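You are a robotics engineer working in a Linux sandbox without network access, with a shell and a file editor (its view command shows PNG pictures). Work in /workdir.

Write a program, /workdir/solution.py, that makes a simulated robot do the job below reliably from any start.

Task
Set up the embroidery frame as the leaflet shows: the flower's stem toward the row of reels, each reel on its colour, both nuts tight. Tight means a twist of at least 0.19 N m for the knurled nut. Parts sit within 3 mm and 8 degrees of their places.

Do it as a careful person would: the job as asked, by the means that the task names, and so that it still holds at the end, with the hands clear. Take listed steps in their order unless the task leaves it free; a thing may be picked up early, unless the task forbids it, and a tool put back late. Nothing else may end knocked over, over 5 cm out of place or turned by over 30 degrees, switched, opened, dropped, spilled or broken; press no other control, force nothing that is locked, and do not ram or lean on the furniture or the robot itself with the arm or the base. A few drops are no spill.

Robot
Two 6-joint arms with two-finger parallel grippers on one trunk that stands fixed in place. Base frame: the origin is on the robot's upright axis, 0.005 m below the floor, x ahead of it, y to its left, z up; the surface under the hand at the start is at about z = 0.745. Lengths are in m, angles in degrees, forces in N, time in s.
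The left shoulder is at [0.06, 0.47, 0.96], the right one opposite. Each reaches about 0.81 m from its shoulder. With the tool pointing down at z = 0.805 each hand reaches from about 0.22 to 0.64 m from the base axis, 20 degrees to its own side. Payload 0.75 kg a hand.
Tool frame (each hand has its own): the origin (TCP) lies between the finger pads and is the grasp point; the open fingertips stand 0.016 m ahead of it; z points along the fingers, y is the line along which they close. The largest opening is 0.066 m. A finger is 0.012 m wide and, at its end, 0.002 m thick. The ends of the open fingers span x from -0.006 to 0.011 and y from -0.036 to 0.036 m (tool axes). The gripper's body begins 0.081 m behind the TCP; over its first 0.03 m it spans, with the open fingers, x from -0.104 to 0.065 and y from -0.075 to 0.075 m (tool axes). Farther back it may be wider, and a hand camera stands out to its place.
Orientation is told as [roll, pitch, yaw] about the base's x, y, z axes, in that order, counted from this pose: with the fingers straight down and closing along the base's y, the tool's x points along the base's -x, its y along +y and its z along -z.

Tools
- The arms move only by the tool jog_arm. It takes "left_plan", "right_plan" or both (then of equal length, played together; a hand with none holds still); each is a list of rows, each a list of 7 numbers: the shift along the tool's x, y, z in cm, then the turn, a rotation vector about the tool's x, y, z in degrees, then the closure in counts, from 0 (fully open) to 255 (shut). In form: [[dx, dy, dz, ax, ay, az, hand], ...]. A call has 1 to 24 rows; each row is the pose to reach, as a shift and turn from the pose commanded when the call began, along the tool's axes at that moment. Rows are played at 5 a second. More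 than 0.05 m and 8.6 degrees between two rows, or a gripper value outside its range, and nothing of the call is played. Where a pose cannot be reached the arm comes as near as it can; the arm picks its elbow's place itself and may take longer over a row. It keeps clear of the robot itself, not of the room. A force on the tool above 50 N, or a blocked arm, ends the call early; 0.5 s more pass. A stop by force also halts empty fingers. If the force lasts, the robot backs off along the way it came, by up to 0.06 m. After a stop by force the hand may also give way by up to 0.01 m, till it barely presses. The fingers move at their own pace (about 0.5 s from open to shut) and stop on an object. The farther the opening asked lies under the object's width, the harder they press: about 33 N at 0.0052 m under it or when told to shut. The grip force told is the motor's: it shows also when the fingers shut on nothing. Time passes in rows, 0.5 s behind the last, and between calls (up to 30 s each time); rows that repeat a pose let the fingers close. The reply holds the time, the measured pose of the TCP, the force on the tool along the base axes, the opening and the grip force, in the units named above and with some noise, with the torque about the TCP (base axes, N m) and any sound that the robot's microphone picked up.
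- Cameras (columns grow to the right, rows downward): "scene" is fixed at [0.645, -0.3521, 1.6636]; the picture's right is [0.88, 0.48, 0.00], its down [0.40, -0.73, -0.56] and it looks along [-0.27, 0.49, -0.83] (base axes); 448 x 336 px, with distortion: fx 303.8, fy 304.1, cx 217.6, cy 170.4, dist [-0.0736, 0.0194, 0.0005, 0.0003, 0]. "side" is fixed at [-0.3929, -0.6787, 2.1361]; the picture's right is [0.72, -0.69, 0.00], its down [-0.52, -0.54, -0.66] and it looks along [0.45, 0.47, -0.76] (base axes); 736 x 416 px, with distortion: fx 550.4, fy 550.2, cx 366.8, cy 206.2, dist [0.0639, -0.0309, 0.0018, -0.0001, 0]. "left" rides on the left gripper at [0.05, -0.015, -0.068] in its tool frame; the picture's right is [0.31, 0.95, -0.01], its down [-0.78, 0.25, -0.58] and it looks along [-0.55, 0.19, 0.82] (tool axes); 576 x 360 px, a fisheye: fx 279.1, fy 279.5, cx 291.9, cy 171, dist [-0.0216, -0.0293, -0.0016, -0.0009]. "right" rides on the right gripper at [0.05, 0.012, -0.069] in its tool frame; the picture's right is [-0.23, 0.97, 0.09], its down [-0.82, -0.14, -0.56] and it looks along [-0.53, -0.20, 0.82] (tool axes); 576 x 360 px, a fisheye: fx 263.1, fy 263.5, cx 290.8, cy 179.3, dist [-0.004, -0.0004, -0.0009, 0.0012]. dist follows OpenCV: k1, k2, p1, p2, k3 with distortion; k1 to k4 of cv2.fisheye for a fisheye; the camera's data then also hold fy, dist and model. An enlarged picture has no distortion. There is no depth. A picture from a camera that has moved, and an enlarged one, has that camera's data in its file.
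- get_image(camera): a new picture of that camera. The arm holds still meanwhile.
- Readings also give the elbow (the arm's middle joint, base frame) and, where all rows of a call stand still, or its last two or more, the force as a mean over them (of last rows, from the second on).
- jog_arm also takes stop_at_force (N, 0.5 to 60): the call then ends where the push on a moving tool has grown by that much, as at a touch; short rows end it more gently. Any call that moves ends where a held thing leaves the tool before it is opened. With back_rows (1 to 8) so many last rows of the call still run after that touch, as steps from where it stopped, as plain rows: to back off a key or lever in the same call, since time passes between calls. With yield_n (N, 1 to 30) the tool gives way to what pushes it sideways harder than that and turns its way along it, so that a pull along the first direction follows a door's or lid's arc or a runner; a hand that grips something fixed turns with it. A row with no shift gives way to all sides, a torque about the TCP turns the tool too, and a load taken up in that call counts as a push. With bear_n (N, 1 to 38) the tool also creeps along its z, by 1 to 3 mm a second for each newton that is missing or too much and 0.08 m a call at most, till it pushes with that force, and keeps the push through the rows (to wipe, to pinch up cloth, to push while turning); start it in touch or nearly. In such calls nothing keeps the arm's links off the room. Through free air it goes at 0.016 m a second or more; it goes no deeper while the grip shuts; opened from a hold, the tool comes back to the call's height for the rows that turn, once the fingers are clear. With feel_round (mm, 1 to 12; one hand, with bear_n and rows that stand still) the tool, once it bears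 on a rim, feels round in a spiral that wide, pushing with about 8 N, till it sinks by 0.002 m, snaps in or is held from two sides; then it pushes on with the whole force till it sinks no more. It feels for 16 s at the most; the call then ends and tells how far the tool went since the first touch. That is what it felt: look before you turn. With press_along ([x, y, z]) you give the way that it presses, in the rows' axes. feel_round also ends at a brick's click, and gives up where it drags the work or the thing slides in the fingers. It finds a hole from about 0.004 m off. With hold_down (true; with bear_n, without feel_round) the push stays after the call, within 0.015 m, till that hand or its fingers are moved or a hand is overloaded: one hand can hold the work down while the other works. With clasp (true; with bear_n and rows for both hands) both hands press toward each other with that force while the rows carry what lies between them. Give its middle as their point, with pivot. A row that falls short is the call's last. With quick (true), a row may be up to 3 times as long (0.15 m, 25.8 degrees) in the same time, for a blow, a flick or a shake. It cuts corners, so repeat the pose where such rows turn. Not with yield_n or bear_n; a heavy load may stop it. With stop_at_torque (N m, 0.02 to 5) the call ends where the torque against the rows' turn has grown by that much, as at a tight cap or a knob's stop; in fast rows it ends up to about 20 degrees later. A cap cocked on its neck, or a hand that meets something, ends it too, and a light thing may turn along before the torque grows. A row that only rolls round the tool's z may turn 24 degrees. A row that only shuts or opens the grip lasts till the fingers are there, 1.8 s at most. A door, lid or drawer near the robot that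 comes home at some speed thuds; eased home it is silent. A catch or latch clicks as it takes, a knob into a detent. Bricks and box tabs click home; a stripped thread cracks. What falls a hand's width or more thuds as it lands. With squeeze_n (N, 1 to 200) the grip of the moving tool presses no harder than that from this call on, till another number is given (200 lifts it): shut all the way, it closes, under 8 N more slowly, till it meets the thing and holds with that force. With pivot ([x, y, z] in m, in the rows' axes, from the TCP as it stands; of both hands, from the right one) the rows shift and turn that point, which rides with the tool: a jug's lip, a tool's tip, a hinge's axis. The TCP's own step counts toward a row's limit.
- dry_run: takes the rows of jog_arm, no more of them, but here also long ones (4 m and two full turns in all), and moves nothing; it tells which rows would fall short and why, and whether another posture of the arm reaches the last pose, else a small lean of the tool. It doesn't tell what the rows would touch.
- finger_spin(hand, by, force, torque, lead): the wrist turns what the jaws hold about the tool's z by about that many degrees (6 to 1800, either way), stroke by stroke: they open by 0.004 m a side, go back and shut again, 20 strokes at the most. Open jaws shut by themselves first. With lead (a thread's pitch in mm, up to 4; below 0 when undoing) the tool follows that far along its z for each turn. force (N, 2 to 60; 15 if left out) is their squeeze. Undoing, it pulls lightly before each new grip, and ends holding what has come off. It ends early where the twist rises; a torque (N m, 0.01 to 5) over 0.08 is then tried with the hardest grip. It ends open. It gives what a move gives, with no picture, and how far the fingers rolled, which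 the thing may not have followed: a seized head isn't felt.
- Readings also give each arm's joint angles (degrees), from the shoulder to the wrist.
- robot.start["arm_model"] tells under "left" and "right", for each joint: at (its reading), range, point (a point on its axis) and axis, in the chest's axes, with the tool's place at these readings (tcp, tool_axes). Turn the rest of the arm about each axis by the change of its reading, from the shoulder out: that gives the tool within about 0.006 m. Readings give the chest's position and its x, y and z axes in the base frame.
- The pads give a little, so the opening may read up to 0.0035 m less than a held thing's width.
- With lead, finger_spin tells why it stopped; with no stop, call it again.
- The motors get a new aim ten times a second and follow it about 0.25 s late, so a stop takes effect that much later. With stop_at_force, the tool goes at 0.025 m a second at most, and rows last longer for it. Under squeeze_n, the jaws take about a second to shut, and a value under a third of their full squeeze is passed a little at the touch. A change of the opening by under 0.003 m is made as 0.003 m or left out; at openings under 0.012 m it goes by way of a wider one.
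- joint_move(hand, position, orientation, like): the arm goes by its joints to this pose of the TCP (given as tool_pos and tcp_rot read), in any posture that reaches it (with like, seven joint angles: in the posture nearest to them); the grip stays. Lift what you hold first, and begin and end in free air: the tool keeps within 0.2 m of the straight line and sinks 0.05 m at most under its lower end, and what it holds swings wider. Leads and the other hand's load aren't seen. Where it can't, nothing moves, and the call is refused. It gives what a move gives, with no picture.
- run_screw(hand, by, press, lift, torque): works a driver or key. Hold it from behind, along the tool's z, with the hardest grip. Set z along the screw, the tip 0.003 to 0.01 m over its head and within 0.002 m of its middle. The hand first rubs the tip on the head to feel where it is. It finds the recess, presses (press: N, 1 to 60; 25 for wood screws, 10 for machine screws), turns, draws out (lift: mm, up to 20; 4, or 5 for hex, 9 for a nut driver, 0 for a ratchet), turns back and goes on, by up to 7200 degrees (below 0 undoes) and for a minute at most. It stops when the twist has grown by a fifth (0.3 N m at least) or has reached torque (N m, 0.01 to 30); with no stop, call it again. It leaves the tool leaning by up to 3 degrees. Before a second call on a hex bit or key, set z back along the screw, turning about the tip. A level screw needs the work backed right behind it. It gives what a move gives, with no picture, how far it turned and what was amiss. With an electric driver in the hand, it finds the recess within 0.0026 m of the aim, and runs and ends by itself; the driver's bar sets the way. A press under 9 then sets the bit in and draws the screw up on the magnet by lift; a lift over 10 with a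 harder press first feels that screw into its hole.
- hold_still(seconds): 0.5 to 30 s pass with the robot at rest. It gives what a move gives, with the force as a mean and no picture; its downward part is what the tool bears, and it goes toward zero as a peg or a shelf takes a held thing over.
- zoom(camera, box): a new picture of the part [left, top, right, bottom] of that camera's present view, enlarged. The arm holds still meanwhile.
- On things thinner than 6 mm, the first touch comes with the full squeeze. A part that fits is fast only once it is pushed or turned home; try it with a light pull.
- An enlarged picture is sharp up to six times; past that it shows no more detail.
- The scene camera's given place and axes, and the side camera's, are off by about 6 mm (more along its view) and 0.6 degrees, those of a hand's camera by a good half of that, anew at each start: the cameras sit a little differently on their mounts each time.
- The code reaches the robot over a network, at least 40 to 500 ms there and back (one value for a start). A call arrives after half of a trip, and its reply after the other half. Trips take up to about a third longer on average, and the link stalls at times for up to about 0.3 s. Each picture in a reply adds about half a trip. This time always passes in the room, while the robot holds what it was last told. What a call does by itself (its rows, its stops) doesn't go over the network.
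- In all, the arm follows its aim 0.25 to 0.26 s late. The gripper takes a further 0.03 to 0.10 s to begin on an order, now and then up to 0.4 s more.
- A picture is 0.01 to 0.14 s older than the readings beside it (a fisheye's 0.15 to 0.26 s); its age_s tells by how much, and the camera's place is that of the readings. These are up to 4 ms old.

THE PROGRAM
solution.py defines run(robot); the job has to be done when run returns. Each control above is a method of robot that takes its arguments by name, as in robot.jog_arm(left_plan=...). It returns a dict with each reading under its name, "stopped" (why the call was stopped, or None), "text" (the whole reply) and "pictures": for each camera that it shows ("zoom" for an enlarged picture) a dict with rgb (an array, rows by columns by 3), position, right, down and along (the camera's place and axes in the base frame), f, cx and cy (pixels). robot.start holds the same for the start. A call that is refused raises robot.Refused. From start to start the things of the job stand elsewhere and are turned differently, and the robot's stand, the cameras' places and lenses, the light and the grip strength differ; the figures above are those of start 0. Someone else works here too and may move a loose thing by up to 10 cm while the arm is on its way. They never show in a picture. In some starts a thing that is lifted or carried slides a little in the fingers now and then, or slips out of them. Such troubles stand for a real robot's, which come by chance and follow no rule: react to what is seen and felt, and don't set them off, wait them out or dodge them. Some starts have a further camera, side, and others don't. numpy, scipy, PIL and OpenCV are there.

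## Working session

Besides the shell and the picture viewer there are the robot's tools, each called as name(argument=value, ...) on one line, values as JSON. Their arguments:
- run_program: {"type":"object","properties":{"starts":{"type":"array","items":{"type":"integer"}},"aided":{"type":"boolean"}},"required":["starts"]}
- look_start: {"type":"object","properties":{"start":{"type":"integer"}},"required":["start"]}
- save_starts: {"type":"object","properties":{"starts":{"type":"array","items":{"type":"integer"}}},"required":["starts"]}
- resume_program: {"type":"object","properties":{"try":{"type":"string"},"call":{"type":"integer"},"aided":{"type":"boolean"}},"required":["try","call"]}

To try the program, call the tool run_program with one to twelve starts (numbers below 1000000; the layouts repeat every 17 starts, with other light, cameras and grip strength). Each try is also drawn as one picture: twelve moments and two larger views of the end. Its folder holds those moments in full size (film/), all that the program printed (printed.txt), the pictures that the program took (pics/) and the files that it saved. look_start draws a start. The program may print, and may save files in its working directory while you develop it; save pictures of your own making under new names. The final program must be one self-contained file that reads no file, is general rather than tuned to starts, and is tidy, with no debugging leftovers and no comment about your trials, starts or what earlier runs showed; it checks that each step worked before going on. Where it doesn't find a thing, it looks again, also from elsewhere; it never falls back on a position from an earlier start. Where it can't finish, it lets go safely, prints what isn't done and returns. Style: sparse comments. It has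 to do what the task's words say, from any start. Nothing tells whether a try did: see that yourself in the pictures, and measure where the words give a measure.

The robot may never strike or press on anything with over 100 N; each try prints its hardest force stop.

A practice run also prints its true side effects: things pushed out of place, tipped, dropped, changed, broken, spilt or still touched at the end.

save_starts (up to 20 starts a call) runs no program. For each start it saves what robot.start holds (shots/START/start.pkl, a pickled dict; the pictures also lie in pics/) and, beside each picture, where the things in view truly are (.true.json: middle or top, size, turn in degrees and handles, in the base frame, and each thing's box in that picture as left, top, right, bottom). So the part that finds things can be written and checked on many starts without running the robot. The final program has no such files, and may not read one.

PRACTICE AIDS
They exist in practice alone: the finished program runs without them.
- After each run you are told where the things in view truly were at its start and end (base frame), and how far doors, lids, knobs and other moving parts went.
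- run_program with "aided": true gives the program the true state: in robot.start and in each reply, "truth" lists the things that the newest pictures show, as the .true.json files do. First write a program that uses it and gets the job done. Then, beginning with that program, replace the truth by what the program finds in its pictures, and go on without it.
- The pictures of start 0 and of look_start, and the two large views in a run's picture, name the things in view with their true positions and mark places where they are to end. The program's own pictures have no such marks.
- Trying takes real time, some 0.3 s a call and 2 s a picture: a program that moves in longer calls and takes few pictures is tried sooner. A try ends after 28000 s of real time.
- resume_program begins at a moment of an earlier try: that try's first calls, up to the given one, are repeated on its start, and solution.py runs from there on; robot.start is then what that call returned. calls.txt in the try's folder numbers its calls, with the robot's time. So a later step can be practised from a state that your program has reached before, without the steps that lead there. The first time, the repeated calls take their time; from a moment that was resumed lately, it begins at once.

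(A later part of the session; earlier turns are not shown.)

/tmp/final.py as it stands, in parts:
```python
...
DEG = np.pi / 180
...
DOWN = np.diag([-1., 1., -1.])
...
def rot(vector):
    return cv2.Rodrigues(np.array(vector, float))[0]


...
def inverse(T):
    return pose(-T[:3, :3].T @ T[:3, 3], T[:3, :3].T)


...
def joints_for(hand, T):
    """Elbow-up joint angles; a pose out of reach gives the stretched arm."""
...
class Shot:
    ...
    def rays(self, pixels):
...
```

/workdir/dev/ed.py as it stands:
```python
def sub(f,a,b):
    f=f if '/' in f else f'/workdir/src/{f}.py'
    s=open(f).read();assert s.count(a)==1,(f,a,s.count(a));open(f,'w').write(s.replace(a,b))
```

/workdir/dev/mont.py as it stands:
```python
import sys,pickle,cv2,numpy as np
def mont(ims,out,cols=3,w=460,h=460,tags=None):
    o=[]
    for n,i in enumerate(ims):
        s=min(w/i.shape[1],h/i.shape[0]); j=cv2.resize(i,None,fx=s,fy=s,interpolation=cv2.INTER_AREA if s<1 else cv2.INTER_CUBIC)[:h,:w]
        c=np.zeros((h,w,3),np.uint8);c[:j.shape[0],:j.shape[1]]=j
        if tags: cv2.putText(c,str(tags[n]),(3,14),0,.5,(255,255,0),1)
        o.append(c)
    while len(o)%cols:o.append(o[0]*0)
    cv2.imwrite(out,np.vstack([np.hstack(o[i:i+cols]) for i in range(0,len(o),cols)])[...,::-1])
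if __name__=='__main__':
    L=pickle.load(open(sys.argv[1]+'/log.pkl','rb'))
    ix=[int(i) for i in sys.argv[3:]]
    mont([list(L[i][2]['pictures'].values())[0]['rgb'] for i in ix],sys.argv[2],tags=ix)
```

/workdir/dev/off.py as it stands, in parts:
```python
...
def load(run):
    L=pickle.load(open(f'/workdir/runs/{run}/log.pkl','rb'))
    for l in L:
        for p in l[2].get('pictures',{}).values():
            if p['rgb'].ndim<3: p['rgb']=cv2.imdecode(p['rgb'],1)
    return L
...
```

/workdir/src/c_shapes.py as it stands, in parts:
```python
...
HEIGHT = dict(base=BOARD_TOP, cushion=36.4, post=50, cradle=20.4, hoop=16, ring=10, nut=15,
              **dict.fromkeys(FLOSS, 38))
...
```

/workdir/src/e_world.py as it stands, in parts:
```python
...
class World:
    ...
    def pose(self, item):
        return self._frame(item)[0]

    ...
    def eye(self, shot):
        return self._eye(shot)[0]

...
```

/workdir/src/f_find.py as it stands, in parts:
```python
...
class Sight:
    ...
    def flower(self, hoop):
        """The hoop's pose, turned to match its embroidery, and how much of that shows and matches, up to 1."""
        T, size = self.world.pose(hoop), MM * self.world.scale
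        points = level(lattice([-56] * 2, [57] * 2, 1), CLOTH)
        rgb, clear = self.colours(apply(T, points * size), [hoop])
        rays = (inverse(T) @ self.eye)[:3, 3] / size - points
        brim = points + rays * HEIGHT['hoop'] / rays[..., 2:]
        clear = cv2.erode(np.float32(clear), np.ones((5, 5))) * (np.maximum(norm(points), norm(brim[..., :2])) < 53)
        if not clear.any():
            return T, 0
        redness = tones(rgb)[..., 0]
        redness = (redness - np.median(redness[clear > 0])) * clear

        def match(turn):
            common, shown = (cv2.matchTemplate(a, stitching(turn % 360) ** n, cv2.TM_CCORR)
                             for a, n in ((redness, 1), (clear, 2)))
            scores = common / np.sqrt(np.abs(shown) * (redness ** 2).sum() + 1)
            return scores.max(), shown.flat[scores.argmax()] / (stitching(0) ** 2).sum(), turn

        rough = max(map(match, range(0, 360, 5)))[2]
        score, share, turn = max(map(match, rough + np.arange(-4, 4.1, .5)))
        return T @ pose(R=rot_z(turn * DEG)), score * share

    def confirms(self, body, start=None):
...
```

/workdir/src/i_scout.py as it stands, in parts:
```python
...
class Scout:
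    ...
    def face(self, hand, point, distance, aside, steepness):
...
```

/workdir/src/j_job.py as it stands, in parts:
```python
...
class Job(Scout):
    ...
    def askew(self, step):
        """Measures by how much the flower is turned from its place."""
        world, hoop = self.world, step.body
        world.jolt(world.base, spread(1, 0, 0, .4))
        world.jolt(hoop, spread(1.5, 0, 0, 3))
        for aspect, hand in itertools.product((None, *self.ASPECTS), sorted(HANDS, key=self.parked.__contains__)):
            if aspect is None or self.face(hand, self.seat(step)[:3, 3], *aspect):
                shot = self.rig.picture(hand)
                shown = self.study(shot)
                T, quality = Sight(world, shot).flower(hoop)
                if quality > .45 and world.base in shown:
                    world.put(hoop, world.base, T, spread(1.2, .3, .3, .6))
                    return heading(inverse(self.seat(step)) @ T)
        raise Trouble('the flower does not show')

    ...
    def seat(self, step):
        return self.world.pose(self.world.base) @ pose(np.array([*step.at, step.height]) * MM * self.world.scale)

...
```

```bash
cd /workdir && grep -n -B6 -A3 "ASKEW -48" runs/043_start247/dbg.txt | cut -c1-220; grep -B4 "ASKEW -2.4" runs/043_start245/dbg.txt | cut -c1-220; cat dev/off.py; cat dev/flw.py; cat dev/show.py
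```

```text
932-[697 1394s]   grip left 38.1 -> 38.0 0.0
933-[699 1397s]     moved left 8 miss [ 1.1 -1.1  6.1 -0.8 -0.7 -0. ] F [8.5, -11.8, -2.2]
934-[700 1397s]   see left  base:0.89/120 crad:0.64/61 ring:0.61/223 hoop:0.59/42 cush:0.66/15 pink:0.78/23 gree:0.72/22 yell:0.65/28 post:0.19/4 nut:0.59/38 left:0.85/113
935-[700 1397s] seat error [ 0.2 -0.   0.1  0.   0.   0. ] True
936-[701 1397s]   see left  base:0.88/121 crad:0.63/64 ring:0.62/224 hoop:0.59/42 cush:0.64/15 pink:0.78/23 gree:0.72/22 yell:0.64/28 post:0.18/4 nut:0.59/38 left:0.86/113
937-[702 1397s]   see right  base:0.71/31 crad:0.60/22 ring:0.29/47 hoop:0.47/22 post:0.48/9 nut:0.62/8 righ:0.78/114
938:[702 1397s] ASKEW -48.2 true (-1.0, 0)
939-[702 1397s] STRADDLE left [-0.0, -1.0, 0.0]
940-[705 1412s]     moved left 51 miss [-0.7  1.4 -3.5  0.5  0.4  0.2] F [2.7, -2.8, 4.4]
941-[706 1413s]   grip left 32.4 -> 32.0 0.1
[547 978s]   see left  base:0.90/88 crad:0.28/59 ring:0.50/157 hoop:0.63/61 cush:0.64/9 pink:0.60/31 gree:0.54/11 yell:0.57/20 post:0.60/3 nut:0.58/41 left:0.80/110
[547 978s] seat error [ 0.  -0.1  0.1  0.   0.   0. ] True
[548 978s]   see left  base:0.89/88 crad:0.29/49 ring:0.52/158 hoop:0.79/60 cush:0.71/9 pink:0.60/31 gree:0.59/11 yell:0.55/21 post:0.57/3 nut:0.57/41 left:0.81/110
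[549 978s]   see right  base:0.74/55 crad:0.55/53 ring:0.60/101 hoop:0.62/34 cush:0.73/2 post:0.61/9 nut:0.48/10 nut:0.38/8 righ:0.89/111
[549 978s] ASKEW -2.4 true (0.0, 0)
import sys,pickle,time,glob;sys.path.insert(0,'/workdir/dev')
for f in sorted(glob.glob('/workdir/src/*.py')): exec(compile(open(f).read(),f,'exec'))
from mont import mont
np.set_printoptions(precision=2,suppress=True,linewidth=200)
NAMES={'hoop frame base':'base','frame post':'post','hoop cradle':'cradle','hooped flower embroidery':'hoop','clamp ring':'ring','yellow floss reel':'yellow','green floss reel':'green','pink floss reel':'pink','pincushion':'cushion','knurled nut':'nut','embroidery frame leaflet':'leaflet'}
def load(run):
    L=pickle.load(open(f'/workdir/runs/{run}/log.pkl','rb'))
    for l in L:
        for p in l[2].get('pictures',{}).values():
            if p['rgb'].ndim<3: p['rgb']=cv2.imdecode(p['rgb'],1)
    return L
def snaps(run): return pickle.load(open(f'/workdir/runs/{run}/snap.pkl','rb'))
def world_of(blob):
    d=pickle.loads(blob);w=World();w.__dict__.update(d['w'])
    for b,(p,l) in zip(w.bodies,d['b']): b.parent,b.local=w.bodies[p] if isinstance(p,int) else p,l
    w.base.solids=base_solids(w.pegs);return w
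def shot_of(L,i):
    c,p=list(L[i][2]['pictures'].items())[0]
    if p['rgb'].ndim<3: p={**p,'rgb':cv2.imdecode(p['rgb'],1)}
    return Shot(L[i][1]['camera'],p)
class Fake:
    def __init__(s,L): s.start=L[0][2]
def truths(L):
    th={}
    for n,k,r in L:
        for t in r.get('truth',[]):
            if t['name'] in NAMES: th.setdefault((t['name'],tuple(np.round(t['centre'],2))),t)
    return [(NAMES[t['name']],pose([*t['centre'][:2],t['foot_top_z'][0]],rot_z(t['yaw']*DEG)),t) for t in th.values()]
def draw(w,sh,z=1):
    items,pl,_=w.scene(sh);im=cv2.resize(sh.rgb,None,fx=z,fy=z,interpolation=cv2.INTER_CUBIC)
    E=Edges(sh,pl,[i for i,it in enumerate(items) if it is not None])
    if len(E.owner)==0: return im
    off,st=E.search(sh,4)
    for p,o in zip(E.pixels,np.abs(off).min(1)):
        cv2.circle(im,tuple(np.round((p+.5)*z-.5).astype(int)),1 if z<2 else 2,(0,255,0) if o<1 else (0,0,255) if o<5 else (255,0,0),-1)
    return im
def name(it): return it if isinstance(it,str) else it.kind
def fmt(sc): return ' '.join(f'{name(k)}:{v[0]:.2f}/{v[1]}' for k,v in sc.items())
# accuracy of the pattern's yaw against the truth, over all pictures that show the hoop
exec(open('/workdir/dev/off.py').read())
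R=[]
for run in sys.argv[1:]:
    L=pickle.load(open(f'/workdir/runs/{run}/log.pkl','rb'));S=snaps(run)
    keys=[k for k in S if k[0]=='pic']
    for key in keys[::2]+keys[-3:]:
        i=key[1];w=world_of(S[key]);h=w.all('hoop')[0]
        T={t['name']:t for t in L[i][2].get('truth',[])}
        if not h.known or 'hooped flower embroidery' not in T or L[i][1]['camera'] not in w.anchored: continue
        sh=shot_of(L,i);d=norm(w.eye(sh)[:3,3]-w.pose(h)[:3,3])
        if w.in_sight(sh,h)<.05: continue
        t=time.time();P,q=Sight(w,sh).flower(h);t=time.time()-t
        ty=T['hooped flower embroidery']['yaw']
        R.append((q,wrap(heading(P)/DEG-ty,360),wrap(heading(w.pose(h))/DEG-ty,360),d/sh.focal[0]/MM,w.all('ring')[0].parent is w.base,t))
        if q>.4 and abs(R[-1][1])>2.5: print(run,i,L[i][1],np.array(R[-1]))
R=np.array(R);print(len(R),R[:,5].mean())
for ring in (0,1):
  for a,b in ((0,.1),(.1,.2),(.2,.3),(.3,.4),(.4,.5),(.5,.6),(.6,.7),(.7,.8),(.8,1)):
    k=(R[:,0]>=a)&(R[:,0]<b)&(R[:,4]==ring)
    if k.any(): print(ring,a,k.sum(),'mean %.2f sd %.2f max %.1f | est sd %.2f  mm/px %.2f'%(R[k,1].mean(),R[k,1].std(),np.abs(R[k,1]).max(),R[k,2].std(),np.median(R[k,3])))
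# usage: show.py run idx... [-raw] [-z]
exec(open('/workdir/dev/off.py').read())
ims=[];tags=[]
for a in sys.argv[1:]:
    if a[0]=='-': continue
    if '_' in a: run=a;L=load(run);S=snaps(run);continue
    i=int(a);w=world_of(S['pic',i]);sh=shot_of(L,i)
    if '-pre' not in sys.argv: print(i,fmt(w.observe(sh)))
    ims.append(cv2.resize(sh.rgb,None,fx=2,fy=2) if '-raw' in sys.argv else draw(w,sh,2));tags.append(f'{run} {i}')
    if '-c' in sys.argv and sh.model=='fisheye': ims[-1]=ims[-1][100:560,250:900]
c=2 if len(ims)<=4 else 3
mont(ims,'/workdir/pics/show.png',c,1500//c,(1060 if '-c' in sys.argv else 940)//c,tags)
```

```bash
cd /workdir && export OMP_NUM_THREADS=1 OPENBLAS_NUM_THREADS=1 && python3 dev/show.py 043_start247 701 702 043_start245 548 549 -raw -pre
```

```text
(no output)
```

View /workdir/pics/show.png

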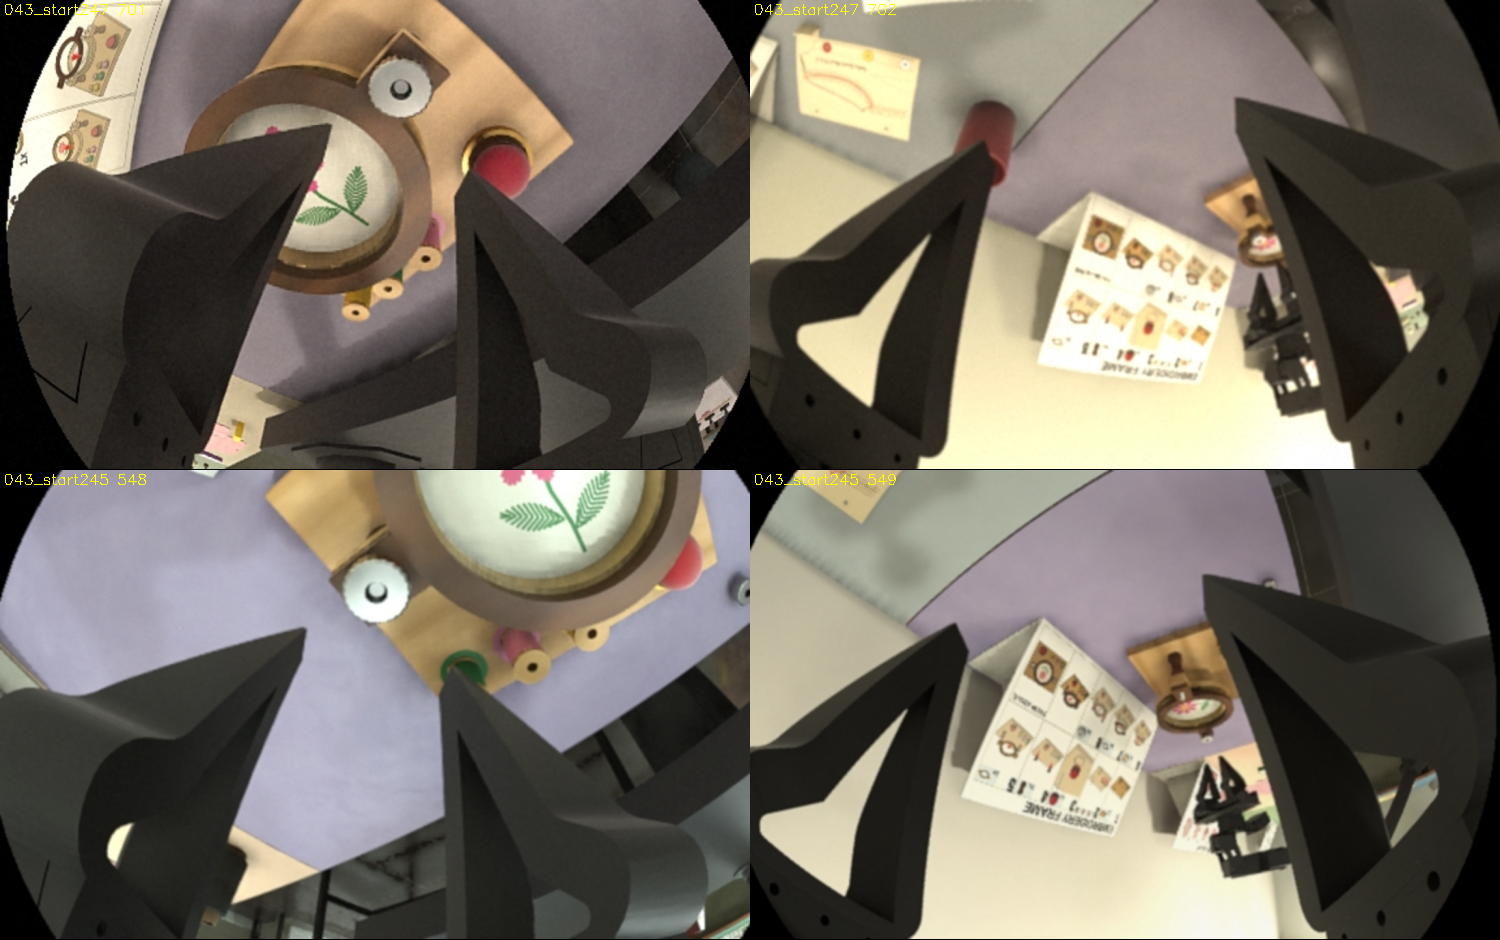

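```bash
cd /workdir && cat dev/ed.py && python3 - <<'E'
exec(open('dev/ed.py').read())
sub('j_job',"            if aspect is None or self.face(hand, self.seat(step)[:3, 3], *aspect):","            if self.face(hand, self.seat(step)[:3, 3], *aspect) if aspect else hand not in self.parked:")
sub('f_find',"""        rays = (inverse(T) @ self.eye)[:3, 3] / size - points
        brim = points + rays * HEIGHT['hoop'] / rays[..., 2:]
""","""        eye = (inverse(T) @ self.eye)[:3, 3] / size
        brim = points + (eye - points) * HEIGHT['hoop'] / eye[2]
        sharpness = min(2 * self.shot.focal[0] * eye[2] / (eye @ eye), 1)
""")
sub('f_find',"score * share\n","score * share * sharpness\n")
E
export OMP_NUM_THREADS=1 OPENBLAS_NUM_THREADS=1; (python3 dev/flw.py 043_start247 043_start245 043_start246 > o1.txt &  python3 dev/flw.py 043_start250 043_start253 043_start249 > o2.txt; wait); cat o1.txt o2.txt
```

```text
def sub(f,a,b):
    f=f if '/' in f else f'/workdir/src/{f}.py'
    s=open(f).read();assert s.count(a)==1,(f,a,s.count(a));open(f,'w').write(s.replace(a,b))
182 0.15289374236222153
0 0 24 mean -8.20 sd 48.92 max 132.6 | est sd 0.40  mm/px 1.23
0 0.1 5 mean -1.39 sd 1.87 max 4.4 | est sd 0.45  mm/px 1.34
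0 0.2 2 mean -0.50 sd 1.08 max 1.6 | est sd 0.67  mm/px 1.50
0 0.3 1 mean -0.82 sd 0.00 max 0.8 | est sd 0.00  mm/px 1.62
0 0.4 5 mean -0.22 sd 0.63 max 0.9 | est sd 0.35  mm/px 0.93
0 0.5 5 mean -0.34 sd 0.37 max 0.8 | est sd 0.39  mm/px 0.40
0 0.6 6 mean -0.57 sd 0.45 max 1.3 | est sd 0.32  mm/px 0.75
0 0.7 4 mean -0.17 sd 0.30 max 0.6 | est sd 0.58  mm/px 1.15
0 0.8 40 mean -0.36 sd 0.41 max 1.1 | est sd 0.71  mm/px 0.53
1 0 10 mean -0.16 sd 1.17 max 2.7 | est sd 1.38  mm/px 0.65
1 0.1 37 mean 0.20 sd 1.28 max 6.3 | est sd 1.33  mm/px 0.63
1 0.2 3 mean -0.44 sd 1.03 max 1.6 | est sd 0.40  mm/px 0.66
1 0.4 7 mean -0.09 sd 0.36 max 0.6 | est sd 0.09  mm/px 0.50
1 0.5 2 mean -0.80 sd 0.59 max 1.4 | est sd 0.59  mm/px 0.53
1 0.6 5 mean -0.53 sd 0.73 max 1.5 | est sd 1.63  mm/px 0.67
1 0.7 1 mean -0.56 sd 0.00 max 0.6 | est sd 0.00  mm/px 0.57
1 0.8 25 mean -0.22 sd 0.57 max 1.3 | est sd 9.61  mm/px 0.77
043_start250 706 {'camera': 'left'} [  0.86 -47.31  -3.31   0.76   1.     0.42]
181 0.15728466286843654
0 0 23 mean -2.85 sd 39.26 max 135.4 | est sd 0.42  mm/px 1.17
0 0.1 4 mean 0.80 sd 2.04 max 4.0 | est sd 0.16  mm/px 0.69
0 0.2 5 mean 0.43 sd 0.81 max 1.3 | est sd 0.15  mm/px 1.23
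0 0.3 6 mean 0.53 sd 0.88 max 1.7 | est sd 0.12  mm/px 1.50
0 0.4 4 mean -0.16 sd 0.51 max 0.7 | est sd 0.15  mm/px 1.25
0 0.5 2 mean -0.53 sd 0.02 max 0.6 | est sd 0.27  mm/px 0.66
0 0.6 7 mean 0.22 sd 0.45 max 1.0 | est sd 0.16  mm/px 0.58
0 0.7 6 mean 0.22 sd 0.52 max 1.0 | est sd 0.25  mm/px 0.51
0 0.8 31 mean 0.31 sd 0.48 max 1.2 | est sd 0.68  mm/px 0.57
1 0 33 mean -77.25 sd 22.26 max 108.8 | est sd 0.51  mm/px 0.25
1 0.1 7 mean 0.70 sd 1.65 max 4.4 | est sd 0.20  mm/px 0.50
1 0.2 2 mean 0.63 sd 0.30 max 0.9 | est sd 0.05  mm/px 0.51
1 0.3 6 mean 0.45 sd 0.39 max 1.2 | est sd 0.22  mm/px 0.48
1 0.4 7 mean 0.47 sd 0.46 max 1.4 | est sd 0.35  mm/px 0.47
1 0.5 5 mean 0.39 sd 0.41 max 1.1 | est sd 0.48  mm/px 0.63
1 0.6 1 mean 0.73 sd 0.00 max 0.7 | est sd 0.00  mm/px 0.74
1 0.7 3 mean 0.19 sd 0.14 max 0.3 | est sd 0.14  mm/px 0.65
1 0.8 29 mean -1.18 sd 8.72 max 47.3 | est sd 0.76  mm/px 0.65
```

```bash
cd /workdir && awk -F'[][ ]' '$2>=655 && $2<=722' runs/043_start250/dbg.txt | cut -c1-190
```

```text
[655 1120s]     moved left 12 miss [ 3.2  1.1  2.7 -0.9 -0.3  0.5] F [-19.1, 11.4, 0.7]
[655 1120s] turn 90 0.13 stop False w 0.0252 Tz 0.17 before ((0.859, 79.0, 0), ([0.48, 0.052], 174.0))
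[656 1121s]   grip left 40.9 -> 41.2 0.0
[657 1124s]     moved left 13 miss [ 0.4 -0.7 -0.8 -0.4  0.   0.1] F [-16.6, 21.3, 0.4]
[658 1124s]   see left  crad:0.60/14 ring:0.81/130 hoop:0.95/30 nut:0.78/65 left:0.88/117
[659 1126s]   grip left 0.0 -> 25.2 32.9
[660 1130s] STOPPED jog_arm stopped in row 12 (left hand): the torque grew by the amount asked
[660 1130s]     moved left 12 miss [ 3.2  0.5  2.5 -1.   0.2  6.3] F [19.6, -11.9, 3.6]
[660 1130s] turn 90 0.13 stop True w 0.0254 Tz -0.29 before ((0.859, -11.0, 0), ([0.481, 0.052], 173.0))
[661 1131s]   grip left 40.9 -> 41.2 0.0
[663 1135s]     moved left 12 miss [ 0.1 -0.2 -0.   0.2  0.1 -0. ] F [-15.4, 20.3, -0.3]
[664 1135s]   see left  crad:0.72/8 ring:0.51/78 hoop:0.01/32 nut:0.27/64 left:0.85/117
[664 1135s] RETRIEVE nut True nut err [1.6 0.8 3.3] tilt 0.6/0
[664 1135s]     nudge [ 3.  -1.9  2.9 -0.1 -0.1 -0.1]
[665 1138s]     moved left 1 miss [ 0.9 -0.7  5.9 -0.4 -0.4  0.2] F [-14.3, 18.0, -0.7]
[665 1138s]     nudge [-1.   0.9 -5.5  0.5  1.3  0.3]
[666 1138s]     moved left 1 miss [ 0.3 -0.7 -3.   0.4  0.1 -0.4] F [-16.8, 19.9, -0.5]
[666 1138s]     nudge [-0.4  0.9  3.2 -0.2 -0.1  1.6]
[667 1140s]     moved left 1 miss [ 0.8 -1.3  5.2 -0.4 -0.3  0. ] F [-2.8, 2.8, -5.3]
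[667 1140s]     nudge [-0.9  1.3 -5.2  0.4  0.1  0.9]
[668 1140s]     moved left 1 miss [ 0.1 -0.9  1.5 -0.5 -0.2  0. ] F [-7.3, 8.8, 1.5]
[668 1140s]     nudge [-0.2  0.9 -1.5  0.6 -0.   0.6]
[669 1141s]     moved left 1 miss [-0.7  0.8 -5.7  0.1  0.3  0.3] F [-2.1, 3.5, -4.3]
[670 1142s]     moved left 1 miss [ 0.2  0.2  3.1 -0.4 -0.2 -0. ] F [-15.8, 19.9, -1.4]
[671 1142s]   see left  crad:0.71/17 ring:0.81/121 hoop:0.98/27 gree:0.66/8 nut:0.12/64 left:0.84/117
[671 1142s] RETRIEVE nut True nut err [0.5 0.8 0.2] tilt 0.4/0
[671 1142s]     nudge [-1.9 -0.3 -6.4  0.4  0.2  0.1]
[672 1144s]     moved left 1 miss [ 0.4 -0.8 -0.8 -0.1 -0.   0.2] F [4.3, -5.5, 4.0]
[672 1144s]     nudge [-0.6  0.8  0.9  0.1 -0.5  0.3]
[673 1145s]     moved left 1 miss [ 0.3  0.7 -4.6 -0.2  0.1  0.2] F [17.8, -19.6, -3.2]
[673 1145s]     nudge [-0.5 -0.6  4.4  0.  -0.2 -0.7]
[674 1146s]     moved left 1 miss [ 1.1 -0.3 11.7 -0.7 -0.7  0.2] F [12.1, -15.3, -1.7]
[674 1146s]     nudge [ -1.5   0.7 -11.5   0.7   0.6  -0.3]
[675 1147s]     moved left 1 miss [ 0.2  0.1  1.4  0.  -0.1 -0. ] F [3.6, -5.2, 4.0]
[676 1148s]   grip left 0.0 -> 25.7 33.3
[677 1155s]     moved left 16 miss [ 3.4 -0.8  2.7 -0.4 -0.1  1. ] F [14.8, -17.1, -0.1]
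[677 1155s] turn 24 0.29 stop False w 0.0252 Tz 0.32 before ((0.859, -93.0, 0), ([0.483, 0.051], 173.0))
[678 1156s]   grip left 40.9 -> 41.2 0.0
[679 1157s]     moved left 4 miss [-0.2  0.9 -6.3  0.7  0.5  0. ] F [-13.8, 19.2, 1.3]
[680 1157s]   see left  nut:0.30/51 ring:0.15/55 hoop:0.01/32 left:0.67/117
[680 1157s] RETRIEVE nut True nut err [1.2 1.3 7.7] tilt 1.9/0
[680 1157s]     nudge [ 0.9 -0.1 13.9 -0.7 -0.5 -0.1]
[681 1160s]     moved left 1 miss [ 0.8 -0.8  7.  -0.4 -0.4  0.1] F [-3.0, 3.9, -3.6]
[681 1160s]     nudge [-0.5  0.8 -7.   0.4  0.4 -0.4]
[682 1161s]     moved left 1 miss [ 0.5 -0.4  3.3 -0.2 -0.2  0.1] F [4.5, -5.3, 3.4]
[682 1161s]     nudge [-0.4  0.6 -3.3  0.2  0.2 -0.5]
[683 1162s]     moved left 1 miss [ 0.2 -0.3  3.2 -0.2 -0.2  0. ] F [4.7, -6.4, 3.5]
[683 1162s]     nudge [-0.4  0.6 -3.2  0.2  0.2 -0.5]
[684 1163s]     moved left 1 miss [-0.4 -1.1  0.3 -0.1 -0.1 -0.1] F [-14.0, 17.5, 0.3]
[685 1164s]   grip left 0.0 -> 25.6 32.9
[686 1166s] STOPPED jog_arm stopped in row 5 (left hand): the torque grew by the amount asked
[686 1166s]     moved left 12 miss [-7.5 -6.1 -1.1 -0.5  4.4 64.9] F [-13.9, 16.9, -0.5]
[686 1166s] turn 90 0.13 stop True w 0.0254 Tz -0.28 before ((0.859, -94.0, 0), ([0.483, 0.051], 173.0))
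[687 1168s]   grip left 40.9 -> 41.2 0.1
[689 1170s]     moved left 4 miss [-0.3  0.9  1.3 -0.1  0.2 -0.1] F [-15.9, 19.0, 0.0]
[690 1170s]   see left  crad:0.20/14 ring:0.10/78 hoop:0.04/26 gree:0.00/15 nut:0.68/65 left:0.91/117
[690 1170s]     nudge [-0.7 -4.1 -3.   0.1 -0.2  0.2]
[691 1172s]     moved left 1 miss [ 1.1  0.5  0.8 -0.1 -0.1  0.2] F [-9.7, 12.9, 2.2]
[691 1172s]     nudge [-1.1 -0.5 -0.8  0.2  0.2  1. ]
[692 1173s]     moved left 1 miss [ 0.6  0.  -2.4  0.2 -0.1 -0.1] F [-8.2, 9.5, -2.5]
[692 1173s]     nudge [-0.8  0.2  2.4 -0.1 -0.1  1.5]
[693 1174s]     moved left 1 miss [-0.  -1.1  2.  -0.5 -0.3 -0.2] F [2.5, -4.4, -5.9]
[693 1174s]     nudge [-0.1  1.2 -1.9  0.5  0.   1.6]
[694 1175s]     moved left 1 miss [ -2.2   2.5 -14.7   0.6   0.7   0.2] F [1.7, 0.0, -4.5]
[694 1175s]     nudge [ 2.2 -2.6 14.5 -0.6 -0.7  1.5]
[695 1176s]     moved left 1 miss [ 0.9 -1.8  6.  -0.9 -0.5  0.4] F [-1.0, 1.4, -5.4]
[696 1177s]     moved left 1 miss [-1.3 -5.6  7.1 -1.  -0.8  0. ] F [-12.7, 16.5, 0.1]
[697 1177s]   see left  crad:0.80/18 ring:0.78/127 hoop:0.95/27 gree:0.50/10 nut:0.15/58 left:0.92/117
[697 1177s] RETRIEVE nut True nut err [-0.5  0.4  0.2] tilt 0.7/0
[697 1177s]     nudge [  1.9   5.1 -13.1   1.1   0.9   0. ]
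[698 1179s]     moved left 1 miss [ 0.4 -2.7  6.4 -0.7 -0.6  0.1] F [-13.5, 17.2, 1.2]
[698 1179s]     nudge [-0.7  3.1 -6.4  0.7  0.8 -0.2]
[699 1180s]     moved left 1 miss [ 3.6 -4.1 34.4 -2.4 -1.9  0.3] F [-10.2, 12.4, 5.4]
[699 1180s]     nudge [ -3.8   4.6 -34.2   2.4   2.3  -1.1]
[700 1181s]     moved left 1 miss [-2.6  5.5 -1.7  0.8  0.9  0.6] F [-3.9, 3.5, 7.7]
[700 1181s]     nudge [ 3.2 -6.5  1.  -1.  -0.7 -2. ]
[701 1182s] TROUBLE the left hand presses on something
[702 1183s]     moved left 3 miss [ -8.6  12.2 -47.8   4.1   3.7   0.8] F [15.7, -19.8, -1.3]
[704 1188s]     moved left 15 miss [ -9.1  12.1 -42.1   4.6   4.8   0.6] F [13.0, -13.5, 1.0]
[705 1189s]   grip left 66.0 -> 66.1 0.0
[706 1189s]   see left  base:0.03/214 crad:0.02/77 ring:0.10/271 hoop:0.12/47 cush:0.03/32 pink:0.03/16 gree:0.15/7 yell:0.00/35 post:0.01/7 nut:0.31/25 left:0.88/111
[706 1189s]   see left  base:0.72/186 crad:0.60/90 ring:0.67/297 hoop:0.37/71 cush:0.72/23 pink:0.43/29 yell:0.43/33 post:0.85/10 nut:0.35/26 left:0.90/111
[706 1189s] MISSED ['nut']
[707 1195s]     moved left 8 miss [-1.6  3.6 -8.5  1.2  1.4  0.4] F [10.4, -9.9, 4.4]
[708 1195s]   see left  base:0.70/209 crad:0.69/83 ring:0.66/224 hoop:0.42/30 cush:0.49/30 pink:0.51/25 gree:0.61/26 yell:0.60/26 post:0.69/9 nut:0.53/21 nut:0.34/2 left:0.97/111
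[708 1195s] === MARK advance nut
[708 1195s] stroke left tilt 40 12
[709 1199s]     moved left 14 miss [-1.4  2.3 -9.5  0.4  0.8  0.1] F [3.4, -4.5, 4.6]
[710 1200s]   grip left 40.9 -> 41.0 0.1
[711 1200s]   see left  base:0.90/30 crad:0.92/25 ring:0.78/133 hoop:0.84/29 gree:0.16/25 nut:0.69/57 left:0.87/117
[712 1202s]     moved left 4 miss [-1.1  2.4 -5.8  0.2  0.8  0.4] F [5.3, -3.3, 3.3]
[713 1204s]     moved left 7 miss [-1.1  1.7 -4.6  0.2  0.6  0.3] F [-14.7, 20.7, -0.1]
[714 1204s]   see left  crad:0.49/12 ring:0.83/128 hoop:0.95/32 nut:0.81/67 left:0.93/117
[714 1204s]     nudge [ 1.3 -2.2  4.4 -0.3 -0.6 -0.4]
[715 1206s]     moved left 1 miss [-0.6  1.5  0.4  0.3  0.1  0.5] F [-3.1, 4.9, -1.5]
[715 1206s]     nudge [ 0.7 -1.7 -0.5 -0.2 -0.3 -0.6]
[716 1206s]     moved left 1 miss [-1.5  0.9 -0.3  0.4  0.2  0.3] F [-2.0, 1.6, -1.2]
[716 1206s]     nudge [ 1.6 -1.   0.1 -0.3 -0.7 -0. ]
[717 1208s]     moved left 1 miss [-0.5  0.   3.3  0.1 -0.   0.3] F [-14.1, 15.9, -1.6]
[717 1208s]     nudge [ 0.6 -0.1 -3.4 -0.  -0.5  0.1]
[718 1208s]     moved left 1 miss [-1.1  0.4 -3.3  0.3  0.3 -0.2] F [-14.6, 16.3, -0.8]
[718 1208s]     nudge [ 1.1 -0.4  3.3 -0.3 -0.7  0.2]
[719 1210s]     moved left 1 miss [-0.7  0.6 -1.5  0.1  0.2  0.1] F [17.9, -19.8, -2.9]
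[720 1211s]   grip left 0.0 -> 25.7 33.1
[721 1212s] STOPPED jog_arm stopped in row 4 (left hand): the torque grew by the amount asked
[721 1212s]     moved left 12 miss [-12.3  -4.2  -1.9  -0.5   4.5  68.2] F [-11.3, 14.6, 0.1]
[721 1212s] turn 90 0.13 stop True w 0.025 Tz -0.32 before ((0.859, -90.0, 0), ([0.478, 0.061], 175.0))
[722 1214s]   grip left 40.9 -> 41.0 0.1
```

```bash
cd /workdir && cat > dev/cmd.py <<'E'
# commanded against measured joints: cmd.py run hand from to
exec(open('/workdir/dev/off.py').read())
run,hand,a,b=sys.argv[1],sys.argv[2],int(sys.argv[3]),int(sys.argv[4])
L=pickle.load(open(f'/workdir/runs/{run}/log.pkl','rb'));C=None;m=-1 if hand=='left' else 1
for i,(n,k,r) in enumerate(L):
    if n=='joint_move' and k['hand']==hand and 'refused' not in r:
        C=pose(k['position'],Rotation.from_euler('xyz',k['orientation'],degrees=True).as_matrix()@DOWN)
    elif n=='jog_arm' and hand+'_plan' in k:
        row=np.array(k[hand+'_plan'][-1]);C=C@pose(row[:3]/100,rot(row[3:6]*DEG))
    else: continue
    if a<=i<=b:
        q=np.delete(r[hand+'_joint angles'],2)*[m,1,1,m,1,m];c=joints_for(hand,C)/DEG
        ex=[l for l in r['text'].split('\n') if l and not l.startswith(('left_','right_','time_s','chest'))]
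        print(i,n[:5],f"{r['time_s']:.1f}",'q',q,'c-q',c-q,'z',r[hand+'_tool_pos'][2],f'cz {C[2,3]:.4f}',r[hand+'_contact_force'],[e[:150] for e in ex])
E
python3 dev/cmd.py 043_start250 left 657 712
```

```text
657 jog_a 1124.2 q [-50.7  62.8  30.5  32.3  62.1 -59.5] c-q [-0.18 -0.34 -1.31  0.44  0.48  0.12] z 0.8727 cz 0.8851 [-16.6, 21.3, 0.4] ["left joints allow a turn about the tool's z of: [230.0, -110.0]"]
659 jog_a 1125.7 q [-50.7  63.2  29.7  32.3  62.7 -59.6] c-q [-0.18 -0.74 -0.51  0.44 -0.12  0.22] z 0.8729 cz 0.8851 [-15.1, 21.0, -0.2] ["left joints allow a turn about the tool's z of: [230.0, -110.0]"]
660 jog_a 1130.2 q [-33.2  59.1  38.4 -37.7  55.6  63. ] c-q [  0.68   4.78 -11.29  -0.26   8.5    2.81] z 0.88 cz 0.8898 [19.6, -11.9, 3.6] ["left joints allow a turn about the tool's z of: [110.0, -230.0]", 'stopped in row 12 (left hand): the torque grew by the amount asked; the commanded pose is now the measured one']
661 jog_a 1131.3 q [-33.3  59.   38.4 -37.1  55.6  62.2] c-q [  0.78   4.88 -11.29  -0.86   8.5    3.61] z 0.8799 cz 0.8898 [7.2, -5.3, 0.3] ["left joints allow a turn about the tool's z of: [110.0, -230.0]"]
662 joint 1132.1 q [-33.3  59.   38.3 -37.3  55.3  62.5] c-q [ 0.03 -1.53 -0.94 -0.28  0.34 -0.18] z 0.8812 cz 0.9058 [13.3, -9.2, 0.6] []
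663 jog_a 1135.3 q [-50.7  63.8  28.4  32.1  63.4 -58.5] c-q [-0.17 -0.69 -0.51  0.54 -0.24 -0.51] z 0.8734 cz 0.8852 [-15.4, 20.3, -0.3] ["left joints allow a turn about the tool's z of: [230.0, -110.0]"]
665 jog_a 1137.5 q [-50.7  63.6  27.7  32.9  62.8 -58.5] c-q [ 0.   -1.58  0.1   0.17 -0.42  0.08] z 0.8817 cz 0.9007 [-14.3, 18.0, -0.7] ["left joints allow a turn about the tool's z of: [230.0, -110.0]"]
666 jog_a 1138.5 q [-50.5  64.7  26.6  31.3  63.1 -56.2] c-q [ 0.2  -1.22  0.45  0.34 -0.41 -0.61] z 0.8733 cz 0.8855 [-16.8, 19.9, -0.5] ["left joints allow a turn about the tool's z of: [230.0, -110.0]"]
667 jog_a 1139.5 q [-50.4  64.5  25.5  31.1  64.  -56.4] c-q [-0.   -3.62  0.49  0.42 -0.53 -0.55] z 0.8817 cz 0.9227 [-2.8, 2.8, -5.3] ["left joints allow a turn about the tool's z of: [230.0, -110.0]"]
668 jog_a 1140.4 q [-50.4  64.5  26.1  31.1  63.7 -57. ] c-q [-0.01 -0.48 -1.26  0.25  0.45  0.1 ] z 0.878 cz 0.8917 [-7.3, 8.8, 1.5] ["left joints allow a turn about the tool's z of: [230.0, -110.0]"]
669 jog_a 1141.4 q [-50.4  64.7  27.   31.4  63.4 -57.3] c-q [-0.02 -2.26 -1.08  0.11  0.26  0.45] z 0.8705 cz 0.9042 [-2.1, 3.5, -4.3] ["left joints allow a turn about the tool's z of: [230.0, -110.0]"]
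670 jog_a 1142.4 q [-50.5  64.6  25.6  31.6  64.3 -57.4] c-q [-0.25  0.32 -2.59  0.28  1.01  0.48] z 0.8794 cz 0.8926 [-15.8, 19.9, -1.4] ["left joints allow a turn about the tool's z of: [230.0, -110.0]"]
672 jog_a 1143.8 q [-50.5  66.   24.2  30.9  64.8 -56.7] c-q [-0.02 -1.03 -0.23  0.32 -0.23 -0.08] z 0.8722 cz 0.8854 [4.3, -5.5, 4.0] ["left joints allow a turn about the tool's z of: [230.0, -110.0]"]
673 jog_a 1144.8 q [-50.7  65.9  25.2  32.   64.5 -58.4] c-q [-0.17 -1.92 -2.65  0.01  1.09  0.62] z 0.8685 cz 0.9068 [17.8, -19.6, -3.2] ["left joints allow a turn about the tool's z of: [230.0, -110.0]"]
674 jog_a 1145.8 q [-50.7  64.3  25.5  31.9  64.5 -57.9] c-q [-0.01 -2.09 -1.97 -0.03  0.59  0.61] z 0.8845 cz 0.9219 [12.1, -15.3, -1.7] ["left joints allow a turn about the tool's z of: [230.0, -110.0]"]
675 jog_a 1146.7 q [-50.7  65.2  25.3  31.7  64.6 -57.6] c-q [-0.01  0.19 -1.46  0.15  0.45  0.23] z 0.8744 cz 0.8817 [3.6, -5.2, 4.0] ["left joints allow a turn about the tool's z of: [230.0, -110.0]"]
676 jog_a 1147.9 q [-50.7  65.2  25.5  31.7  64.5 -57.6] c-q [-0.01  0.19 -1.66  0.15  0.55  0.23] z 0.874 cz 0.8817 [-11.4, 13.4, 3.6] ["left joints allow a turn about the tool's z of: [230.0, -110.0]"]
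677 jog_a 1154.7 q [-46.4  52.2  51.3  22.3  39.6 -36.5] c-q [ 0.12 -3.18  0.53 -0.33 -0.67  1.32] z 0.8768 cz 0.9114 [14.8, -17.1, -0.1] ["left joints allow a turn about the tool's z of: [210.0, -140.0]"]
678 jog_a 1155.9 q [-46.4  52.2  51.5  21.8  39.5 -35.1] c-q [ 0.12 -3.18  0.33  0.17 -0.57 -0.08] z 0.8752 cz 0.9114 [15.8, -17.6, -2.4] ["left joints allow a turn about the tool's z of: [210.0, -140.0]"]
679 jog_a 1157.4 q [-50.7  66.2  24.6  31.6  65.1 -57.3] c-q [-0.2  -1.12 -0.37  0.59 -0.31 -0.6 ] z 0.8667 cz 0.8836 [-13.8, 19.2, 1.3] ["left joints allow a turn about the tool's z of: [230.0, -110.0]"]
681 jog_a 1160.0 q [-50.7  64.7  24.   31.7  65.8 -57.2] c-q [-0.01 -3.11  0.03  0.14 -0.22 -0.04] z 0.8876 cz 0.9250 [-3.0, 3.9, -3.6] ["left joints allow a turn about the tool's z of: [230.0, -110.0]"]
682 jog_a 1161.0 q [-50.7  65.4  23.3  31.6  66.2 -57. ] c-q [-0.01 -0.84  0.14  0.25 -0.41 -0.15] z 0.8839 cz 0.8933 [4.5, -5.3, 3.4] ["left joints allow a turn about the tool's z of: [230.0, -110.0]"]
683 jog_a 1161.9 q [-50.7  65.4  23.3  31.6  66.2 -57. ] c-q [-0.01 -0.49 -0.6   0.17 -0.04 -0.  ] z 0.8838 cz 0.8934 [4.7, -6.4, 3.5] ["left joints allow a turn about the tool's z of: [230.0, -110.0]"]
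684 jog_a 1162.9 q [-50.8  65.9  22.8  31.5  66.2 -56.9] c-q [ 0.09 -0.95 -0.09  0.27 -0.05 -0.11] z 0.8809 cz 0.8929 [-14.0, 17.5, 0.3] ["left joints allow a turn about the tool's z of: [230.0, -120.0]"]
685 jog_a 1164.3 q [-50.8  66.1  23.4  31.6  65.8 -57.3] c-q [ 0.09 -1.15 -0.69  0.17  0.35  0.29] z 0.8747 cz 0.8929 [-12.2, 17.9, -0.5] ["left joints allow a turn about the tool's z of: [230.0, -120.0]"]
686 jog_a 1166.2 q [-46.7  51.1  52.8  22.6  39.7 -37. ] c-q [ 14.13  12.3  -25.64 -60.09  24.51 102.67] z 0.878 cz 0.8941 [-13.9, 16.9, -0.5] ["left joints allow a turn about the tool's z of: [210.0, -130.0]", 'stopped in row 5 (left hand): the torque grew by the amount asked; the commanded pose is now the measured one']
687 jog_a 1167.7 q [-46.8  51.3  52.3  23.4  40.1 -38.1] c-q [ 14.23  12.1  -25.14 -60.89  24.11 103.77] z 0.8798 cz 0.8941 [-12.2, 14.4, -1.2] ["left joints allow a turn about the tool's z of: [210.0, -130.0]"]
688 joint 1168.5 q [-46.8  51.3  52.2  23.4  40.2 -38.1] c-q [-0.06 -1.97 -0.49  0.02 -0.12 -0.03] z 0.8798 cz 0.9075 [-2.8, 3.1, -1.9] []
689 jog_a 1170.1 q [-50.5  63.8  26.7  31.4  64.5 -57.2] c-q [-0.3   0.16 -2.37  0.46  0.75 -0.06] z 0.8818 cz 0.8952 [-15.9, 19.0, 0.0] ["left joints allow a turn about the tool's z of: [230.0, -110.0]"]
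691 jog_a 1172.0 q [-50.7  64.4  26.   31.4  63.9 -56.7] c-q [-0.15 -0.48 -0.72  0.18 -0.23  0.12] z 0.8796 cz 0.8909 [-9.7, 12.9, 2.2] ["left joints allow a turn about the tool's z of: [230.0, -110.0]"]
692 jog_a 1172.9 q [-50.7  64.7  25.9  31.2  63.7 -56.1] c-q [ 0.01 -1.86 -1.28  0.01  0.24  0.06] z 0.8765 cz 0.9074 [-8.2, 9.5, -2.5] ["left joints allow a turn about the tool's z of: [230.0, -120.0]"]
693 jog_a 1173.9 q [-50.7  63.9  26.9  31.   63.1 -56.4] c-q [ 0.02 -2.33 -2.39  0.12  1.    0.34] z 0.8809 cz 0.9230 [2.5, -4.4, -5.9] ["left joints allow a turn about the tool's z of: [230.0, -110.0]"]
694 jog_a 1174.8 q [-50.7  63.9  29.6  31.6  62.  -57.5] c-q [-0.01 -1.32 -3.61 -0.16  1.58  1.09] z 0.8643 cz 0.9020 [1.7, 0.0, -4.5] ["left joints allow a turn about the tool's z of: [230.0, -110.0]"]
695 jog_a 1175.8 q [-50.8  62.6  29.   31.7  61.7 -57.4] c-q [ 0.1  -2.47 -2.44 -0.01  0.35  0.74] z 0.8848 cz 0.9302 [-1.0, 1.4, -5.4] ["left joints allow a turn about the tool's z of: [230.0, -110.0]"]
696 jog_a 1176.8 q [-51.4  66.5  21.1  31.7  66.2 -57.2] c-q [ 0.3  -0.32 -1.75 -0.25  0.37  0.87] z 0.8859 cz 0.8999 [-12.7, 16.5, 0.1] ["left joints allow a turn about the tool's z of: [230.0, -120.0]"]
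698 jog_a 1179.0 q [-51.1  67.8  19.8  31.7  66.6 -56.8] c-q [ 0.48 -0.32 -0.65  0.07 -0.    0.32] z 0.8792 cz 0.8861 [-13.5, 17.2, 1.2] ["left joints allow a turn about the tool's z of: [230.0, -110.0]"]
699 jog_a 1180.0 q [-51.1  67.7  15.1  31.6  68.9 -56.1] c-q [ 0.26 -1.36  3.88  0.65 -1.97 -1.08] z 0.9072 cz 0.9014 [-10.2, 12.4, 5.4] ["left joints allow a turn about the tool's z of: [230.0, -110.0]"]
700 jog_a 1180.9 q [-51.   67.7  20.5  31.7  68.8 -57.5] c-q [ 0.15  2.65 -2.87 -0.01  1.39  0.93] z 0.8716 cz 0.8574 [-3.9, 3.5, 7.7] ["left joints allow a turn about the tool's z of: [230.0, -110.0]"]
701 jog_a 1181.9 q [-50.9  67.2  22.   31.7  67.7 -56.9] c-q [ 0.42  1.22  1.08 -0.53 -0.22  0.34] z 0.8689 cz 0.8468 [3.6, -7.2, 18.1] ["left joints allow a turn about the tool's z of: [230.0, -110.0]"]
702 jog_a 1183.3 q [-50.8  53.7  46.9  33.   63.3 -61. ] c-q [ 0.19 -2.99 -0.18  0.42  0.29 -0.04] z 0.871 cz 0.9052 [15.7, -19.8, -1.3] ["left joints allow a turn about the tool's z of: [230.0, -110.0]"]
703 joint 1184.1 q [-50.9  53.1  48.3  33.8  63.3 -62.4] c-q [ 0.38  1.41  1.12 -0.6   0.86  0.94] z 0.8698 cz 0.8462 [13.4, -19.0, 17.5] []
704 jog_a 1187.9 q [-45.4  37.1  59.1  -1.9  80.2  -1.3] c-q [ 0.13 -2.87 -0.05 -0.07  0.14  0.08] z 0.9323 cz 0.9587 [13.0, -13.5, 1.0] ["left joints allow a turn about the tool's z of: [170.0, -170.0]"]
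705 jog_a 1189.3 q [-45.4  37.   59.1  -1.9  80.4  -1.3] c-q [ 0.13 -2.77 -0.05 -0.07 -0.06  0.08] z 0.9323 cz 0.9587 [4.9, -5.3, -2.4] ["left joints allow a turn about the tool's z of: [170.0, -170.0]"]
707 jog_a 1194.9 q [-47.5   9.4  84.9  -0.9  72.3  -4.3] c-q [-0.27 -2.2   0.31  0.28 -0.56 -0.42] z 1.0287 cz 1.0453 [10.4, -9.9, 4.4] ["left joints allow a turn about the tool's z of: [180.0, -170.0]"]
709 jog_a 1199.1 q [-40.8  43.8  62.9  -3.5  32.    4.2] c-q [ 0.13 -0.58 -0.06  0.17  0.07 -0.26] z 0.8997 cz 0.9061 [3.4, -4.5, 4.6] ["left joints allow a turn about the tool's z of: [170.0, -180.0]"]
710 jog_a 1200.3 q [-40.8  43.8  62.9  -3.5  32.    4.4] c-q [ 0.13 -0.58 -0.06  0.17  0.07 -0.46] z 0.8992 cz 0.9061 [2.1, -1.9, 4.1] ["left joints allow a turn about the tool's z of: [170.0, -180.0]"]
712 jog_a 1202.2 q [-40.8  45.9  63.7  -3.3  29.1   3.7] c-q [-0.28 -0.56  0.02  0.25 -0.34 -0.19] z 0.8761 cz 0.8824 [5.3, -3.3, 3.3] ["left joints allow a turn about the tool's z of: [170.0, -180.0]"]
```

```bash
cd /workdir && grep -h "stroke " runs/03[345]_*/dbg.txt runs/043_*/dbg.txt | awk '{print $6,$7}' | sort -n | uniq -c | tr '\n' ';'; echo; for r in runs/03[345]_* runs/043_*; do awk -v r=$r '/moved (left|right) 1 miss/{s=$0; gsub(/[][]/," ",s); split(s,a," "); z=a[9]; if (z>7||z<-7) {n++; if (z*z>m*m) m=z}} END{if(n) print r,n,m}' $r/dbg.txt; done
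```

```text
      1 -9 43;     23 -9 44;      4 -0 42;     12 -0 43;      4 0 42;     10 0 43;      2 9 24;      1 9 25;      1 18 18;      2 18 19;      3 18 20;      1 18 21;      1 26 15;      2 26 16;      2 26 19;      1 33 14;      1 33 16;      1 33 17;      1 40 11;      3 40 12;
runs/034_start216 6 18.3
runs/034_start222 4 15.5
runs/034_start223 2 9.7
runs/034_start228 4 9.6
runs/035_start231 1 10.7
runs/035_start232 1 7.6
runs/035_start233 8 14.6
runs/035_start239 2 9.
runs/035_start243 4 9.8
runs/043_start245 4 10.6
runs/043_start246 2 -8.1
runs/043_start247 1 7.5
runs/043_start248 1 -7.2
runs/043_start250 10 34.4
```

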